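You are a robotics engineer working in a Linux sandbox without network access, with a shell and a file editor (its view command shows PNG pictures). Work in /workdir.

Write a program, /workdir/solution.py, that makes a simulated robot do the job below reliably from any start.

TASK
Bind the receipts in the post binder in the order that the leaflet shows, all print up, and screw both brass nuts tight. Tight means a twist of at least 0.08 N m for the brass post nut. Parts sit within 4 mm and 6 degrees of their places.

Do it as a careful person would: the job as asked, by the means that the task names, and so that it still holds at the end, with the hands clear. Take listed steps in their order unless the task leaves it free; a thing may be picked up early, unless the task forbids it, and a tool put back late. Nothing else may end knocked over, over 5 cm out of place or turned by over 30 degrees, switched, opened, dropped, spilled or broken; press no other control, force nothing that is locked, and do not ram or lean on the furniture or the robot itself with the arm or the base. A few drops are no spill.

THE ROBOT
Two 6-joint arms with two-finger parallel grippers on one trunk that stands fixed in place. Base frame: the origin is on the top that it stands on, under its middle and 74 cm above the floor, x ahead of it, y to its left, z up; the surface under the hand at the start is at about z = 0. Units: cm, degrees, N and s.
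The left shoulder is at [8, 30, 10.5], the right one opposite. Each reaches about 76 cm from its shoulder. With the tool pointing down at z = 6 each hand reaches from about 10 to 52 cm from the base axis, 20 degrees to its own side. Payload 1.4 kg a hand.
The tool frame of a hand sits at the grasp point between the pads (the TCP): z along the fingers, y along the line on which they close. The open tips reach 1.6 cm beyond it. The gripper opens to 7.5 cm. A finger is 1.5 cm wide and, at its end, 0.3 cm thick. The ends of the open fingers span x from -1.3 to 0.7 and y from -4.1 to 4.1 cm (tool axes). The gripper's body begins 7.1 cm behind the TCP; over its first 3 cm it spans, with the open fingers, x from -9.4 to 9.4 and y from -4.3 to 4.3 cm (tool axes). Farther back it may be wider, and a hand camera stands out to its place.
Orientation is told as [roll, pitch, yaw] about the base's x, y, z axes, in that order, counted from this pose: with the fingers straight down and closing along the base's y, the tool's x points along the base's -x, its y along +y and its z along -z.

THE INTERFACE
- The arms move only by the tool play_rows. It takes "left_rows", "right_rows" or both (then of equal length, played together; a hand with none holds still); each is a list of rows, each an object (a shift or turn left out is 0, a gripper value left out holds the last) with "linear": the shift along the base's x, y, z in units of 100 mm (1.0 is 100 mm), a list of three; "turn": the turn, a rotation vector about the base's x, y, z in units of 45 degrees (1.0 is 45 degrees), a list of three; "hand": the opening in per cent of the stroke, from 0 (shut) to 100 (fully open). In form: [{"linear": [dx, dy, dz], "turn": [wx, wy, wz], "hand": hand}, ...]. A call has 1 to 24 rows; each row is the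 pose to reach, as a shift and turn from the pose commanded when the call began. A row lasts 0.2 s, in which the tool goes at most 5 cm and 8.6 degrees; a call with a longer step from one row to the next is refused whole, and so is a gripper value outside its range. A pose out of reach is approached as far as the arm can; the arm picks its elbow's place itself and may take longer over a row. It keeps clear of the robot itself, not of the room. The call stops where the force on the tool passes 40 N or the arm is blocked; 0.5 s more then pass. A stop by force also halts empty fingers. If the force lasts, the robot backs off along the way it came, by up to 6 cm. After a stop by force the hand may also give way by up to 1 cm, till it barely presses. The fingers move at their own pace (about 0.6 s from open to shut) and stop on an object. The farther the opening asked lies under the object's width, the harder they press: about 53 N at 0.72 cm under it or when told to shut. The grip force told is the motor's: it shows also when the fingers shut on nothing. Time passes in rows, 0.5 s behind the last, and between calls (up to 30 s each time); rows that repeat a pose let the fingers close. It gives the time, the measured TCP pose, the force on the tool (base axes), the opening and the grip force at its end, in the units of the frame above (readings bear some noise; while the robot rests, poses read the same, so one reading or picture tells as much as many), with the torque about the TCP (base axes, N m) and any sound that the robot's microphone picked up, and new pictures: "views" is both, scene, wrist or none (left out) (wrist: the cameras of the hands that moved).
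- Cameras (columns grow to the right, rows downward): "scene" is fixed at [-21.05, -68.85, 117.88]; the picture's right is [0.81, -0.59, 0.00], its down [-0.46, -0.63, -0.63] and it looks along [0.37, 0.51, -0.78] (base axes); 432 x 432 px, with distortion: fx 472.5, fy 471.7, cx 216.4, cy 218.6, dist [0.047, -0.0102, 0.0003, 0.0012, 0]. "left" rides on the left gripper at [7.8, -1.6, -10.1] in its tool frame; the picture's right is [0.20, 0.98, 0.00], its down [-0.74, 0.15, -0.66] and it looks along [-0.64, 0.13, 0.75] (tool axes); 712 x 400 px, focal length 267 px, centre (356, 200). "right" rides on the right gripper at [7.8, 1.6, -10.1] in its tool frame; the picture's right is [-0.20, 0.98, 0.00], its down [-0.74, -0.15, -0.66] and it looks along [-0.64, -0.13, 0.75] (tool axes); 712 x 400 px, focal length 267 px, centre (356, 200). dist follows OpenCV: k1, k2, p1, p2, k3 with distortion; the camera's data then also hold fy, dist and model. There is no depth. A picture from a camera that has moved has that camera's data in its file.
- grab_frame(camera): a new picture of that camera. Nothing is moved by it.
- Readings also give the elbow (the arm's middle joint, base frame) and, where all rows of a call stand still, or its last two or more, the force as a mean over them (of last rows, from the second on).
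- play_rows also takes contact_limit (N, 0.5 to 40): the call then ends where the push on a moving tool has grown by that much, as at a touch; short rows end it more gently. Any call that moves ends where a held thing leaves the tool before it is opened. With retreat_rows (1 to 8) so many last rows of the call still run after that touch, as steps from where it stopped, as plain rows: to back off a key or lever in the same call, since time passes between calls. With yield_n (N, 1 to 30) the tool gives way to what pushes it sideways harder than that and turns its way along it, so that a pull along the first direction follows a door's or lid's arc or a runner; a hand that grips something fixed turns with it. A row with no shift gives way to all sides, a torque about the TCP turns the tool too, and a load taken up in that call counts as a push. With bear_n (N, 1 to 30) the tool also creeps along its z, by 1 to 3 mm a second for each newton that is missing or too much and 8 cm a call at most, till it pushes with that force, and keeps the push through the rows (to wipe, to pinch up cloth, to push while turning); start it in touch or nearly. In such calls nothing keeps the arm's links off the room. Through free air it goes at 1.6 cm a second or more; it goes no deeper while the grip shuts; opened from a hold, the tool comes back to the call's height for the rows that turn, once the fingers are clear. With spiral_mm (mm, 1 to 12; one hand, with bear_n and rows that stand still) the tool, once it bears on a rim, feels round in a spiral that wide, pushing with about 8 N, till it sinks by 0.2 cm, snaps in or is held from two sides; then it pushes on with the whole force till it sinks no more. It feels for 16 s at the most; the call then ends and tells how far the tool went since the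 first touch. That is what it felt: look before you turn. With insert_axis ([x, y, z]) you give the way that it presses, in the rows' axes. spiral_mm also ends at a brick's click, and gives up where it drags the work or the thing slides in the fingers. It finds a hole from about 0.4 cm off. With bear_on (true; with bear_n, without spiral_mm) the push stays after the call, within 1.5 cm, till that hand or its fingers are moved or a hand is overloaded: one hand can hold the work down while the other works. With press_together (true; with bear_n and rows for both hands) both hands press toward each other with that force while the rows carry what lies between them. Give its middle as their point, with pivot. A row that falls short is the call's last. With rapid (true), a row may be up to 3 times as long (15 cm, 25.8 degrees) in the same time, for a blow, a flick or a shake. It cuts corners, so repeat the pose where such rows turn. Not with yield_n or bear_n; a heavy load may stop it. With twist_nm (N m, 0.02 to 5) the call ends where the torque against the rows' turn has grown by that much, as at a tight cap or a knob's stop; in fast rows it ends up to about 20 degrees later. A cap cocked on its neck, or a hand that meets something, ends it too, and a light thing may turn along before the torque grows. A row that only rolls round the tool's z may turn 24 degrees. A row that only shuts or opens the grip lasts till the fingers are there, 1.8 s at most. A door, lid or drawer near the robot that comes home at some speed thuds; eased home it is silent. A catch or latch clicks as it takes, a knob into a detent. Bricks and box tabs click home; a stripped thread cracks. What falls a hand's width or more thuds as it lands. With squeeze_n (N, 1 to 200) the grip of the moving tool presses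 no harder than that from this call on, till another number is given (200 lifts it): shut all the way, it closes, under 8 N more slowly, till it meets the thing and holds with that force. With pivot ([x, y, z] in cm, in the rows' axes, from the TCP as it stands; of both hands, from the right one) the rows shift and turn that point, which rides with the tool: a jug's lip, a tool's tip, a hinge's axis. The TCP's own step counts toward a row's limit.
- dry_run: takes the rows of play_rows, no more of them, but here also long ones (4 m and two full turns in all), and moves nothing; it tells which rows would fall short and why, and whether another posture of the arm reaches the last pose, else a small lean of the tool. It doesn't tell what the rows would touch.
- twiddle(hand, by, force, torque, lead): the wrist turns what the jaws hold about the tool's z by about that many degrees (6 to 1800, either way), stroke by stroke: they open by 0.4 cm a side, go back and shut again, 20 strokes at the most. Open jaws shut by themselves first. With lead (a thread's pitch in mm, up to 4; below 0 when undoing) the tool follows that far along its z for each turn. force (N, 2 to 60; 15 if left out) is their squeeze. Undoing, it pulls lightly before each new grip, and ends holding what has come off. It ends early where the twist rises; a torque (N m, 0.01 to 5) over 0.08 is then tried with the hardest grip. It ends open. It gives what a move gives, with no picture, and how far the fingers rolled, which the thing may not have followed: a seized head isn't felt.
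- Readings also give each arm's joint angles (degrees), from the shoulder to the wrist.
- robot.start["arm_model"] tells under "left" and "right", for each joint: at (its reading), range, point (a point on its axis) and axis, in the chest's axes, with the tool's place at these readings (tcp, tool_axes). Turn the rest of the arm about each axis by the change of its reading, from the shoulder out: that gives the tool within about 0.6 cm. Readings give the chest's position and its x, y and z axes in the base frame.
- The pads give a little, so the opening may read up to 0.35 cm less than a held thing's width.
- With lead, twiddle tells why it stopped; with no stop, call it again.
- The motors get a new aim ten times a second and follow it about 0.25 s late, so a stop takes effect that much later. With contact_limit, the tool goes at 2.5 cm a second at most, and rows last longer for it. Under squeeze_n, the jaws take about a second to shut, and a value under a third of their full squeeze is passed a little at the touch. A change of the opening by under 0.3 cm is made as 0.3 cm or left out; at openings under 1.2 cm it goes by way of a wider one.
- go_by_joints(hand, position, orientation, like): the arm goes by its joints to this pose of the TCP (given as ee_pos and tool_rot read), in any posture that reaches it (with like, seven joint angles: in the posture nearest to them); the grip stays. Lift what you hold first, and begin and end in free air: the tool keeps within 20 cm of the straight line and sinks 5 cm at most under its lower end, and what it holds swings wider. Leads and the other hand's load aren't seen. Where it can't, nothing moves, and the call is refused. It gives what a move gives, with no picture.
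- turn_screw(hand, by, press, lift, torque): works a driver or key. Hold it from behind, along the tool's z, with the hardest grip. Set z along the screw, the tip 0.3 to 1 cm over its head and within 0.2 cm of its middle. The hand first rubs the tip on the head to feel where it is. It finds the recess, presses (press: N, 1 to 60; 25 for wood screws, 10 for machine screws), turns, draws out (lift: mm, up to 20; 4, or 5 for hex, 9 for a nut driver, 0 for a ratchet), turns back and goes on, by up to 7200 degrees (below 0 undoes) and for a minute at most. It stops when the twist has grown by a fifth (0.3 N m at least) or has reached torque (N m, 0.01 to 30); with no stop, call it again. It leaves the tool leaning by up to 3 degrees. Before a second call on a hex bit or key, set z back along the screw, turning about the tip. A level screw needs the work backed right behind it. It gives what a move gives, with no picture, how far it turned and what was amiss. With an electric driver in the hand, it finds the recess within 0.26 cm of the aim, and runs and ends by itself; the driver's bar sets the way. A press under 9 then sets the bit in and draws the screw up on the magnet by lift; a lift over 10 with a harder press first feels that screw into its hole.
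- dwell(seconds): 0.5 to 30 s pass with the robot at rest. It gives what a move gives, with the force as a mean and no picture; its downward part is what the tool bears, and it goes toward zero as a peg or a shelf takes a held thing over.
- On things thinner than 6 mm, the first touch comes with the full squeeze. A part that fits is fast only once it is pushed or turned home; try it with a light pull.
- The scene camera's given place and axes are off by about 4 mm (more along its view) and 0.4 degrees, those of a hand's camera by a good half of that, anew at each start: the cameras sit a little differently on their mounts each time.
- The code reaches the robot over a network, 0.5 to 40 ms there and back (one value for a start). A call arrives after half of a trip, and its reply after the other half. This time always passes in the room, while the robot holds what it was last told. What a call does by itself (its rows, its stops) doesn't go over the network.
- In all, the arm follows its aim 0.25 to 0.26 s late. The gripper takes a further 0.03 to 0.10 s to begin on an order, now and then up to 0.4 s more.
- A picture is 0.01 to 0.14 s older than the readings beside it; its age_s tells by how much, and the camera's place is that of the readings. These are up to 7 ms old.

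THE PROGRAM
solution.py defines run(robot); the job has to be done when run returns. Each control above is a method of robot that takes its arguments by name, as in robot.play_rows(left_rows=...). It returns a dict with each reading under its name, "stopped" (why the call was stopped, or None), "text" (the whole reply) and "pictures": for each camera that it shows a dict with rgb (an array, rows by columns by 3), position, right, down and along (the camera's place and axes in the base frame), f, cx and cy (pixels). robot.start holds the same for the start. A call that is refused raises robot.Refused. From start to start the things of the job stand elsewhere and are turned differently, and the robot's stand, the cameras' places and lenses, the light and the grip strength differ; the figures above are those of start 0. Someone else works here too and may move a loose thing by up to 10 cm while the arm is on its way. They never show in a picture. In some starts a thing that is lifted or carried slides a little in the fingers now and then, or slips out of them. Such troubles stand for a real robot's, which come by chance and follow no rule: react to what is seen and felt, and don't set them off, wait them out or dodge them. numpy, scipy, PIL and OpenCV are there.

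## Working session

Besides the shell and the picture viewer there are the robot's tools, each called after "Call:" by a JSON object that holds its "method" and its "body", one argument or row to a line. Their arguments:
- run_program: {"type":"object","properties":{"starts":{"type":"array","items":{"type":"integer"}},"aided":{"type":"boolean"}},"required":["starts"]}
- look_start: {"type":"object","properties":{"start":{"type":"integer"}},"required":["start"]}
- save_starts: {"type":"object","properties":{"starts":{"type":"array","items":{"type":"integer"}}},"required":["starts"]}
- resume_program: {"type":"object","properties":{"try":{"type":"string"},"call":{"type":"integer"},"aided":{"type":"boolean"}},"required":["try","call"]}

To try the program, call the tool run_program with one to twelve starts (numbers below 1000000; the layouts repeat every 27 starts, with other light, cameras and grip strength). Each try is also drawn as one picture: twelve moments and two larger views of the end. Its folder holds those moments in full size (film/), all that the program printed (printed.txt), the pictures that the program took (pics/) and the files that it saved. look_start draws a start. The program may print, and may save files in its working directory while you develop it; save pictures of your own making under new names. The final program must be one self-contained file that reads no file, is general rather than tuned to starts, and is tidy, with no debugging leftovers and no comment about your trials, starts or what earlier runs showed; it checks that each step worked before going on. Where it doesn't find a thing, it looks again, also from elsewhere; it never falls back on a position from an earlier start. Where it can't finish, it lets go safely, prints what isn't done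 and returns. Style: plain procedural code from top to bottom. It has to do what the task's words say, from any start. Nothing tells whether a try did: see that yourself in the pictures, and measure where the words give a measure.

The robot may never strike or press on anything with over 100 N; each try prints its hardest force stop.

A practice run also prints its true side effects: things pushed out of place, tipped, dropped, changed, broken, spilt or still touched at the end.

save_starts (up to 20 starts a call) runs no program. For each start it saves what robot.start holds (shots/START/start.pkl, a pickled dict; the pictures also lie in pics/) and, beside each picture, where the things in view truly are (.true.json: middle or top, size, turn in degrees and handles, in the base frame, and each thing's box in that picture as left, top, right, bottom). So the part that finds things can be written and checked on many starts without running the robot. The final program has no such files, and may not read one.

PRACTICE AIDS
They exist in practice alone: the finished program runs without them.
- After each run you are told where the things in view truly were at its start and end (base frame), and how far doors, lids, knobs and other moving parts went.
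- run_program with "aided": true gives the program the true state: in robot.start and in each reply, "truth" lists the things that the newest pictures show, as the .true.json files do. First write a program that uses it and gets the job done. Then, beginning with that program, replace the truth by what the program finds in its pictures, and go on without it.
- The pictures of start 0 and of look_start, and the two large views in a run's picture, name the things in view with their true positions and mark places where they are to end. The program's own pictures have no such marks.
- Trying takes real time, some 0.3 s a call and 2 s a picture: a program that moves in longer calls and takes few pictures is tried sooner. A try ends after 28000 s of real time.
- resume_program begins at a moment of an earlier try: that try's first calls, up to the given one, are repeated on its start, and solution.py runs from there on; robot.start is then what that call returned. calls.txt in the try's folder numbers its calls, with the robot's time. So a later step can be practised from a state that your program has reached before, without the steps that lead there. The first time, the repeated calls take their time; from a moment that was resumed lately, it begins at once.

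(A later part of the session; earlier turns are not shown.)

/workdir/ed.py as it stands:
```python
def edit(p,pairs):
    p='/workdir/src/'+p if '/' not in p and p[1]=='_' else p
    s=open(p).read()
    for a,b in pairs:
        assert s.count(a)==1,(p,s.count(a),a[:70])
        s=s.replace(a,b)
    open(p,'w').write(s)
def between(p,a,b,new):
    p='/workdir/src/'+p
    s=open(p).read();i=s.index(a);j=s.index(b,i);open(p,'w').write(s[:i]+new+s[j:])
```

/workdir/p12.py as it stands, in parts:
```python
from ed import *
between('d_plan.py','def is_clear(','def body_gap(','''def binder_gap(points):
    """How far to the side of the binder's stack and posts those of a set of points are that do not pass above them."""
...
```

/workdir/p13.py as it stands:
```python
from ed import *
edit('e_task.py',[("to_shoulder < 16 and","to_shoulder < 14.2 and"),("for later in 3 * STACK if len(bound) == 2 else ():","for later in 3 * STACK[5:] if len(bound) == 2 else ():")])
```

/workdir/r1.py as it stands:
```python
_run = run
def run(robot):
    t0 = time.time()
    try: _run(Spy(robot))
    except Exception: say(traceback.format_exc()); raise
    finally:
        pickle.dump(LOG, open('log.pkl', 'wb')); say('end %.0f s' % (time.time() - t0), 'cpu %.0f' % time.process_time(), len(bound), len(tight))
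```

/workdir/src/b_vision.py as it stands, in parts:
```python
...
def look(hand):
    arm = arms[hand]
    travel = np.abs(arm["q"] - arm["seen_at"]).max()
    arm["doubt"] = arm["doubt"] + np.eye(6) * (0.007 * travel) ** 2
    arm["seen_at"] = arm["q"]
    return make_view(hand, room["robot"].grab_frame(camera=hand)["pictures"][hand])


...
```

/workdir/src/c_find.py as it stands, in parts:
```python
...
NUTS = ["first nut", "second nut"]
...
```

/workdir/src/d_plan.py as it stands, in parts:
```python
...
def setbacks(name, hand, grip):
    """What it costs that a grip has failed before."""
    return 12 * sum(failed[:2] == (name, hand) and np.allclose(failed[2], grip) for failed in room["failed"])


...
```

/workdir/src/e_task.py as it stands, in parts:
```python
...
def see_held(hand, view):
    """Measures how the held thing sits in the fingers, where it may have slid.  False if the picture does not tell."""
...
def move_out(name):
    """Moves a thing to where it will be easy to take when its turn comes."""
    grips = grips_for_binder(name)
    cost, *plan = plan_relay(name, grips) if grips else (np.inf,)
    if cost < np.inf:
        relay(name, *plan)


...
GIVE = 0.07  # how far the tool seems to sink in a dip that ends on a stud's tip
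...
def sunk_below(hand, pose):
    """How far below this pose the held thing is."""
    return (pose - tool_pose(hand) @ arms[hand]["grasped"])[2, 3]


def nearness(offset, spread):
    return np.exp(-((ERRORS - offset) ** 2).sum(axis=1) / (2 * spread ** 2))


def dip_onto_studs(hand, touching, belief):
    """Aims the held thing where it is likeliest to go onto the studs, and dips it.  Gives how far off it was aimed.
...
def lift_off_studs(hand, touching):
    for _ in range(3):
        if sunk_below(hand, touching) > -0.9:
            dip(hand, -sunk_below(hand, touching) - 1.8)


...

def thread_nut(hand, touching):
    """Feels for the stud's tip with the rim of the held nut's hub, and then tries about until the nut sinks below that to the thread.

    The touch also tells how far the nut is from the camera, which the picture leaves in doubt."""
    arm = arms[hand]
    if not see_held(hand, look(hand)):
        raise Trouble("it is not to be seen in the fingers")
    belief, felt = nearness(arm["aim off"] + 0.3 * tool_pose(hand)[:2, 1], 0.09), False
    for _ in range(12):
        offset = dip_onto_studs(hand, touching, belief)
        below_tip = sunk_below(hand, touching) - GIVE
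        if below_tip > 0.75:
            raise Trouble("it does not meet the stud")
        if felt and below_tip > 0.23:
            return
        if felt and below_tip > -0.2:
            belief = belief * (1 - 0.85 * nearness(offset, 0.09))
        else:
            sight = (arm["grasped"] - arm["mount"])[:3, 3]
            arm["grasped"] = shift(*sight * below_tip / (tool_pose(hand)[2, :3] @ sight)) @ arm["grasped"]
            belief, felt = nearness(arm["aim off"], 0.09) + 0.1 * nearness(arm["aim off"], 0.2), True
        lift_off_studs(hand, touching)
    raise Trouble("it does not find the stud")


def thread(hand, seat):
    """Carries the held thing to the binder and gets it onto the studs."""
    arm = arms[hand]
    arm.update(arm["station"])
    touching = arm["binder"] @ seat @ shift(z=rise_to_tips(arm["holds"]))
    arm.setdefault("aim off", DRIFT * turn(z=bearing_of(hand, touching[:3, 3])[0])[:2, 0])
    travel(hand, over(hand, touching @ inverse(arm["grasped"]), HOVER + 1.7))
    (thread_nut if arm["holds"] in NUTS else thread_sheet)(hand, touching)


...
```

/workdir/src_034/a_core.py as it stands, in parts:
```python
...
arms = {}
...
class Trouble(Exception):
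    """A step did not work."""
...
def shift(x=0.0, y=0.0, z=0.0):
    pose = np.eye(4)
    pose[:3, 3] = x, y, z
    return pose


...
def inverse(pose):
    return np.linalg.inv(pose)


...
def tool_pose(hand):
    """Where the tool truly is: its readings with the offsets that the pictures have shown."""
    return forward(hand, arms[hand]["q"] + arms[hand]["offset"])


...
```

```bash
cd /workdir && sed -n '163,175p;210,222p' runs/036_start303/notes.txt | cut -c1-170; echo; sed -n 372,392p runs/036_start320/notes.txt | cut -c1-190; echo; sed -n '208,216p;338,349p' runs/036_start310/notes.txt | cut -c1-190
```

```text
[263 544s] stud  [-1.  -1.5] 0.56
[263 544s] top red card ag 0.91 seen 0.97 d [-0.04 -0.17 -0.05] [ 0.53  0.08 -0.26] T[32.4, 17.4] y-90.0 t0 z[3.9, 4.2] T[32.4, 17.4] y-90.0 t0 z[0.0, 8.3]
[263 544s] studs  [-0.57 -1.16 -0.74 -1.39] [ 0.04  0.05 -0.04 -0.03]
[267 555s] close red bundle [-0.98  0.4   0.03] [ 0.    0.   -2.98] T[14.0, 4.6] y114.0 t0 z[0.0, 0.9]
[269 560s] gripped [ 0.02 -0.05 -0.05] F [2.8, 0.1, 4.3] T [-0.08, 0.23, -0.02] w 5.49 g 57.7
[271 561s] held red bundle ag 1.00 seen 0.90 d [ 0.    0.01 -0.03] [0.25 0.15 0.1 ] T[14.1, 4.6] y113.0 t0 z[4.4, 5.4] 
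[274 570s] held red bundle ag 0.47 seen 0.61 d [ 2.65 -0.04 -0.05] [ 1.45 -1.25  0.56] T[32.4, 17.7] y-91.0 t1 z[10.5, 11.6] 
[274 570s] TROUBLE red bundle it is not to be seen in the fingers
[282 585s] == plan red bundle left flip lean -5 along 0 [0.  0.  4.4] [ 0. -0.  0.] from [13.75  3.61  0.9 ] [  0.     0.   111.31]
[286 595s] stud  [-0.5  -0.25] 0.65
[286 595s] stud  [-0.25 -2.5 ] 0.53
[286 595s] top red card ag 0.95 seen 1.00 d [-0.07 -0.05 -0.03] [-0.02 -0.26  0.07] T[32.4, 17.4] y-90.0 t0 z[3.9, 4.2] T[32.4, 17.4] y-90.0 t0 z[0.0, 8.3]
[286 595s] studs  [-0.5  -0.23 -0.28 -2.24] [ 0.11  0.03  0.09 -0.03]
[333 689s] stud  [0.25 1.5 ] 0.56
[333 689s] stud  [ 1.75 -0.25] 0.64
[333 689s] top yellow card ag 0.95 seen 0.91 d [-0.03 -0.16 -0.15] [-0.91  0.32  0.44] T[32.5, 17.3] y-90.0 t0 z[5.0, 5.2] T[32.4, 17.4] y-90.0 t0 z[0.0, 8.3]
[333 689s] studs  [ 0.17  1.45  1.64 -0.36] [ 0.07 -0.05  0.15 -0.3 ]
[336 696s] close yellow bundle [ 0.04 -0.17 -0.  ] [0.   0.   0.09] T[44.7, 3.6] y-176.0 t0 z[0.0, 0.9]
[338 700s] gripped [-0.14 -0.   -0.15] F [0.5, 0.0, 3.6] T [-0.14, 0.07, -0.01] w 5.49 g 57.6
[340 701s] held yellow bundle ag 0.98 seen 0.90 d [0.   0.01 0.01] [-0.09  0.14  0.06] T[45.0, 3.5] y-176.0 t0 z[5.0, 6.0] 
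[342 705s] held yellow bundle ag 0.50 seen 0.90 d [ 0.23 -0.13  0.5 ] [-0.5  -3.24  0.22] T[32.1, 17.6] y-91.0 t0 z[10.5, 11.5] 
[342 705s] TROUBLE yellow bundle it is not to be seen in the fingers
[349 718s] == plan yellow bundle left flip lean 8 along 0 [0.  0.  5.5] [-0.  0. -0.] from [44.34  2.68  0.9 ] [  -0.     -0.   -178.41]
[352 726s] stud  [0.25 1.25] 0.56
[352 726s] stud  [ 1.75 -0.25] 0.68
[352 726s] top yellow card ag 0.96 seen 0.92 d [-0.1   0.04  0.  ] [-0.35  0.12  0.34] T[32.5, 17.3] y-90.0 t0 z[5.0, 5.2] T[32.4, 17.4] y-90.0 t0 z[0.0, 8.3]

[590 1385s] stroke 0 turns 5.20 z 8.67 at 39 of 39 F [5.5, -1.8, 2.3] T [-0.18, -0.1, 0.09] w 1.98 g 16.4 T[32.1, -22.3] y-90.0 t0 z[0.0, 8.3]
[595 1398s] top first nut ag 0.96 seen 1.00 d [ 0.02  0.04 -0.03] [-0.23 -0.1   0.  ] N[33.8, -25.7, 8.1] y3.0 t0 z[7.4, 8.7] N[33.8, -17.7, 8.0] y-172.0 t0 z[7.4, 8.7] T[32.1, -22.3] y-90.0
[598 1415s] stroke 0 turns 5.85 z 8.64 at 39 of 39 F [5.3, -2.0, 2.3] T [-0.09, -0.01, 0.09] w 2.0 g 17.4 T[32.1, -22.3] y-89.0 t0 z[0.0, 8.3]
[603 1428s] top first nut ag 0.94 seen 1.00 d [ 0.   -0.   -0.04] [-0.3  -0.11  0.  ] N[33.8, -25.6, 8.0] y138.0 t0 z[7.4, 8.7] N[33.8, -17.6, 8.0] y-172.0 t0 z[7.4, 8.7] T[32.1, -22.3] y-89
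[605 1442s] stroke 1 turns 6.23 z 8.60 at 23 of 39 F [-0.9, 0.9, 0.5] T [-0.11, -0.03, -0.2] w 1.99 g 16.3 T[32.1, -22.3] y-89.0 t0 z[0.0, 8.3]
[609 1450s] top first nut ag 0.96 seen 1.00 d [-0.01  0.02 -0.06] [-0.26 -0.12  0.  ] N[33.8, -25.6, 8.0] y9.0 t0 z[7.4, 8.7] N[33.8, -17.6, 8.0] y-172.0 t0 z[7.4, 8.7] T[32.1, -22.3] y-89.0
[611 1455s] stroke 2 turns 6.25 z 8.54 at 2 of 12 F [-0.5, 0.3, -0.1] T [-0.02, 0.02, -0.04] w 1.98 g 27.9 T[32.1, -22.3] y-89.0 t0 z[0.0, 8.3]
[615 1459s] top first nut ag 0.96 seen 1.00 d [ 0.02 -0.01  0.02] [-0.17 -0.03  0.  ] N[33.8, -25.6, 8.0] y7.0 t0 z[7.4, 8.7] N[33.8, -17.6, 8.0] y-172.0 t0 z[7.4, 8.7] T[32.1, -22.3] y-89.0
[617 1466s] stroke 3 turns 6.31 z 8.55 at 9 of 12 F [2.9, 1.8, 2.5] T [-0.03, -0.22, -0.13] w 2.05 g 31.2 T[31.5, -21.9] y-95.0 t1 z[0.0, 8.4]
[621 1472s] top first nut ag 0.38 seen 1.00 d [0.11 0.09 0.13] [0.04 0.23 0.  ] N[32.8, -25.4, 8.0] y1.0 t0 z[7.4, 8.7] N[33.5, -17.5, 8.0] y-178.0 t0 z[7.4, 8.7] T[31.4, -21.9] y-95.0 t0 z[
[621 1472s] TROUBLE second nut it is not to be seen on its post
[628 1483s] top cover ag 0.95 seen 0.70 d [-0.58 -0.71  0.  ] [-0.1  -0.45 -6.53] T[31.4, -21.3] y-96.0 t0 z[6.1, 6.6] T[31.4, -21.9] y-95.0 t0 z[0.0, 8.3]
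[628 1483s] top strip ag 0.77 seen 1.00 d [-0.06 -0.02 -0.05] [-0.21 -0.94  0.18] T[33.1, -21.5] y85.0 t0 z[6.6, 7.1] T[31.4, -21.9] y-95.0 t0 z[0.0, 8.3]
[628 1483s] top second nut ag 0.76 seen 1.00 d [-0.04  0.1   7.9 ] [-0.18 -0.01 -0.  ] N[32.8, -25.4, 8.0] y1.0 t0 z[7.4, 8.7] N[33.5, -17.5, 8.0] y-178.0 t0 z[7.4, 8.7] T[31.4, -21.9] y-95.
[631 1492s] top first nut ag 0.89 seen 1.00 d [ 0.16  0.08 -0.54] [-0.37 -0.14  0.  ] N[32.8, -25.4, 8.0] y1.0 t0 z[7.4, 8.7] N[33.5, -17.5, 8.0] y-178.0 t0 z[7.4, 8.7] T[31.4, -21.9] y-95.0
[634 1498s] stroke 1 turns 6.34 z 8.62 at 2 of 39 F [1.7, 0.8, -0.1] T [0.13, -0.03, -0.1] w 2.02 g 17.9 T[31.4, -21.9] y-96.0 t0 z[0.0, 8.3]
[638 1503s] top first nut ag 0.94 seen 1.00 d [-0.07  0.03 -0.07] [-0.29 -0.05 -0.  ] N[32.8, -25.4, 8.0] y1.0 t0 z[7.4, 8.7] N[33.5, -17.5, 8.0] y-178.0 t0 z[7.4, 8.7] T[31.4, -21.9] y-96.0
[640 1509s] stroke 2 turns 6.38 z 8.55 at 5 of 12 F [1.0, 0.6, 1.5] T [-0.02, -0.06, -0.07] w 1.98 g 25.5 T[31.4, -21.9] y-96.0 t0 z[0.0, 8.3]
[644 1514s] top first nut ag 0.98 seen 1.00 d [ 0.    0.02 -0.02] [-0.25 -0.05 -0.  ] N[32.8, -25.4, 8.0] y1.0 t0 z[7.4, 8.7] N[33.5, -17.5, 8.0] y-178.0 t0 z[7.4, 8.7] T[31.4, -21.9] y-96.0
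[646 1520s] stroke 3 turns 6.41 z 8.54 at 4 of 12 F [-0.1, 0.4, -0.6] T [-0.12, 0.03, -0.01] w 1.98 g 25.9 T[31.4, -21.9] y-96.0 t0 z[0.0, 8.3]
[650 1525s] top first nut ag 0.96 seen 1.00 d [-0.01 -0.   -0.03] [-0.09  0.07  0.  ] N[32.8, -25.4, 8.0] y1.0 t0 z[7.4, 8.7] N[33.5, -17.5, 8.0] y-178.0 t0 z[7.4, 8.7] T[31.4, -21.9] y-96.0

[305 595s] == plan yellow bundle left straight lean 16 along -1 [0.  0.  5.5] [0. 0. 0.] from [40.06 -7.27  0.9 ] [0.   0.   5.53]
[308 600s] stud  [0.25 0.  ] 0.54
[308 600s] stud  [0.25 0.  ] 0.59
[308 600s] top yellow card ag 0.95 seen 0.95 d [ 0.06  0.11 -0.09] [-0.24 -0.04  0.26] T[32.3, 7.4] y-91.0 t0 z[5.0, 5.2] T[32.3, 7.4] y-91.0 t0 z[0.0, 8.3]
[308 600s] studs  [ 0.36 -0.14  0.32  0.01] [-0.01  0.02  0.    0.05]
[311 608s] close yellow bundle [ 1.84 -1.05  0.  ] [ 0.    0.   -5.15] T[42.3, -7.3] y1.0 t0 z[0.0, 0.9]
[311 608s] TROUBLE yellow bundle another grip is needed
[315 612s] == plan yellow bundle left straight lean 24 along -1 [ 0.  -0.   5.5] [0. 0. 0.] from [41.99 -8.14  0.9 ] [0.   0.   0.38]
[318 621s] stud  [0.75 0.5 ] 0.54
[520 1120s] top cover ag 0.12 seen 0.56 d [ 2.5  -1.76 -0.47] [-0.   -0.08 18.93] T[33.0, 7.9] y-95.0 t0 z[6.1, 6.6] T[32.9, 7.3] y-95.0 t0 z[0.0, 8.3]
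[522 1126s] stud  [-1.  -0.5] 0.53
[522 1126s] top cover ag 0.94 seen 0.69 d [-0.    0.56  0.  ] [-1.17 -0.45 -4.5 ] T[33.0, 7.9] y-95.0 t0 z[6.1, 6.6] T[32.9, 7.3] y-95.0 t0 z[0.0, 8.3]
[525 1133s] stud  [ 1.5  -0.75] 0.75
[525 1133s] top cover ag 0.95 seen 0.35 d [-0.01 -0.01 -0.17] [ 0.51 -0.14  0.27] T[33.0, 7.9] y-95.0 t0 z[6.1, 6.6] T[32.9, 7.3] y-95.0 t0 z[0.0, 8.3]
[525 1133s] studs  [ 1.67 -0.55] [ 0.02 -0.11 -0.   -0.01]
[525 1133s] top strip ag 0.87 seen 1.00 d [-0.07  0.03  0.07] [ 0.08 -0.07 -0.03] T[34.6, 7.8] y85.0 t0 z[6.6, 7.1] T[32.9, 7.3] y-95.0 t0 z[0.0, 8.3]
[525 1133s] TROUBLE second nut another grip is needed
[531 1143s] TROUBLE second nut it is not where it was
[553 1175s] == plan second nut right straight lean -5 along -0 [4.   1.7  8.45] [   0.    0. -100.] from [ 55.08 -28.28   1.3 ] [0. 0. 0.]
[555 1179s] stud  [ 1.5  -0.25] 0.49
[555 1179s] top cover ag 0.95 seen 0.62 d [-0.53 -0.54  0.29] [ 1.76 -0.14  1.44] T[33.0, 7.9] y-95.0 t0 z[6.1, 6.6] T[32.9, 7.3] y-95.0 t0 z[0.0, 8.3]
```

```bash
cd /workdir && cp -r src src_036 && cat > p14.py <<'E'
from ed import *
between('e_task.py','def thread_nut(hand, touching):','def thread(hand, seat):','''def feel_for_tip(hand, touching):
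    """Touches the stud's tip with the held nut's hub, on either side of its hole.

    This tells how far the nut is from the camera, which the picture leaves in doubt."""
    arm, depths = arms[hand], []
    for aside in (0.3, -0.3):
        dip_onto_studs(hand, touching, nearness(arm["aim off"] + aside * tool_pose(hand)[:2, 1], 0.09))
        depths.append(sunk_below(hand, touching) - GIVE)
        lift_off_studs(hand, touching)
    if max(depths) > 0.7 or np.ptp(depths) > 0.22:
        raise Trouble("it is not over the stud")
    sight = (arm["grasped"] - arm["mount"])[:3, 3]
    arm["grasped"] = shift(*sight * np.mean(depths) / (tool_pose(hand)[2, :3] @ sight)) @ arm["grasped"]


def thread_nut(hand, touching):
    """Tries about with the held nut until it sinks below the stud's tip just as far as to the thread."""
    arm = arms[hand]
    if not see_held(hand, look(hand)):
        raise Trouble("it is not to be seen in the fingers")
    feel_for_tip(hand, touching)
    belief = nearness(arm["aim off"], 0.09) + 0.1 * nearness(arm["aim off"], 0.2)
    for _ in range(12):
        offset = dip_onto_studs(hand, touching, belief)
        below_tip = sunk_below(hand, touching) - GIVE
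        if 0.3 < below_tip < 0.53:
            return
        lift_off_studs(hand, touching)
        if abs(below_tip) > 0.15:
            feel_for_tip(hand, touching)
        else:
            belief = belief * (1 - 0.85 * nearness(offset, 0.09))
    raise Trouble("it does not find the stud")


''')
edit('d_plan.py',[("""                if cost < np.inf:
                    choices.append((cost + abs(lean) / 2 + lean ** 2 / 40 + setbacks(name, hand, grip), hand, grip, inverse(binder) @ pose))
""","""                cost += abs(lean) / 2 + lean ** 2 / 40 + 40 * (name in NUTS and lean > 16) + setbacks(name, hand, grip)
                if cost < np.inf:
                    choices.append((cost, hand, grip, inverse(binder) @ pose))
""")])
E
python3 p14.py && (timeout 550 python3 t8.py 0 3 6 9 10 13 16 19 22 25 2>&1 | cut -c1-220); grep -c "left the tool" runs/03[346]_*/notes.txt | grep -v ":0"
```

```text
0 2 Ln0 Rn0>RF8 Ln8 Rn-5@3>RF8 Ln0 NONE Ln8 Ln8 Ln0 Rn0>Ln8 Ln8 Rn16 Rn16 Rn0 | 3 5s
3 7 Ln0 Rn0>Ln0 Ln0 Ln0 Ln-10@3>Ln0 RF16 Ln0 RF16 Ln-10@3>Ln0 Rn8>Ln0 Ln0 Ln0 Rn24>Ln0 Rn-5 | 5 5s
6 17 Ln0 Rn0>Ln8 Ln0 RF32@4>Ln0 Ln0 Rn-5>Ln0 Ln0 LF0 Ln0 LF8 Ln8 Ln0 Rn32>Ln0 Ln0 | 4 4s
9 7 Ln0 RF16 Ln0 Ln0 Ln-5 Rn16>Ln0 Ln0 Rn0>Ln0 Ln-10@3>Ln0 Rn0>Ln0 Ln0 Ln16 Ln-5 Rn-5 | 4 5s
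10 7 Ln0 Rn0>Ln0 Ln0 Ln0 Ln0 RF16 Ln0 RF0@-2>Ln0 Ln-5 Rn8>Ln0 Ln0 Ln8 Ln0 Rn32>Ln0 | 4 5s
13 7 Ln-5 Rn24@-3>Ln0 Ln0 Ln0 Ln0 Rn0>Ln0 Ln0 Ln0 Ln-5 Ln24 Ln0 Ln0 Ln-5 Rn16 | 2 5s
16 -3 Ln8 RF8 Ln8 Rn-5>RF8 RF8 RF8 Ln8 RF8 Ln0@2>RF8 Rn16>RF8 Ln8 Rn8 Rn8 Rn0 | 3 3s
19 -3 Ln8 Rn0>RF8 Ln8 Rn0>RF8 Ln-5@3>Ln8 Rn0>RF8 Ln8 Ln8 Ln-10>Ln8 RF8 Ln8 Rn16 Rn8 Rn16 | 5 4s
22 7 Ln0 RF16 Ln0 Ln-5 Ln-20>Ln0 RF16 Ln0 Ln0 Ln-5 RF16 Ln8 Ln8 Rn24>Ln0 Rn-5 | 2 3s
25 12 Ln0 Rn0>Ln0 [blue card ln-20 53 [16.  11.1]] Ln0 Rn-10>Ln0 Ln0 Rn24>Ln0 Ln0 Ln0 Ln-10@5>Ln0 RF0>Ln0 Ln8 Ln0 Ln-5 Ln0 | 5 6s
runs/033_start229/notes.txt:1
runs/033_start230/notes.txt:1
runs/034_start289/notes.txt:1
runs/034_start296/notes.txt:1
runs/036_start320/notes.txt:1
runs/036_start322/notes.txt:1
```

```bash
cd /workdir && ./mk r1.py
```

```text
(no output)
```

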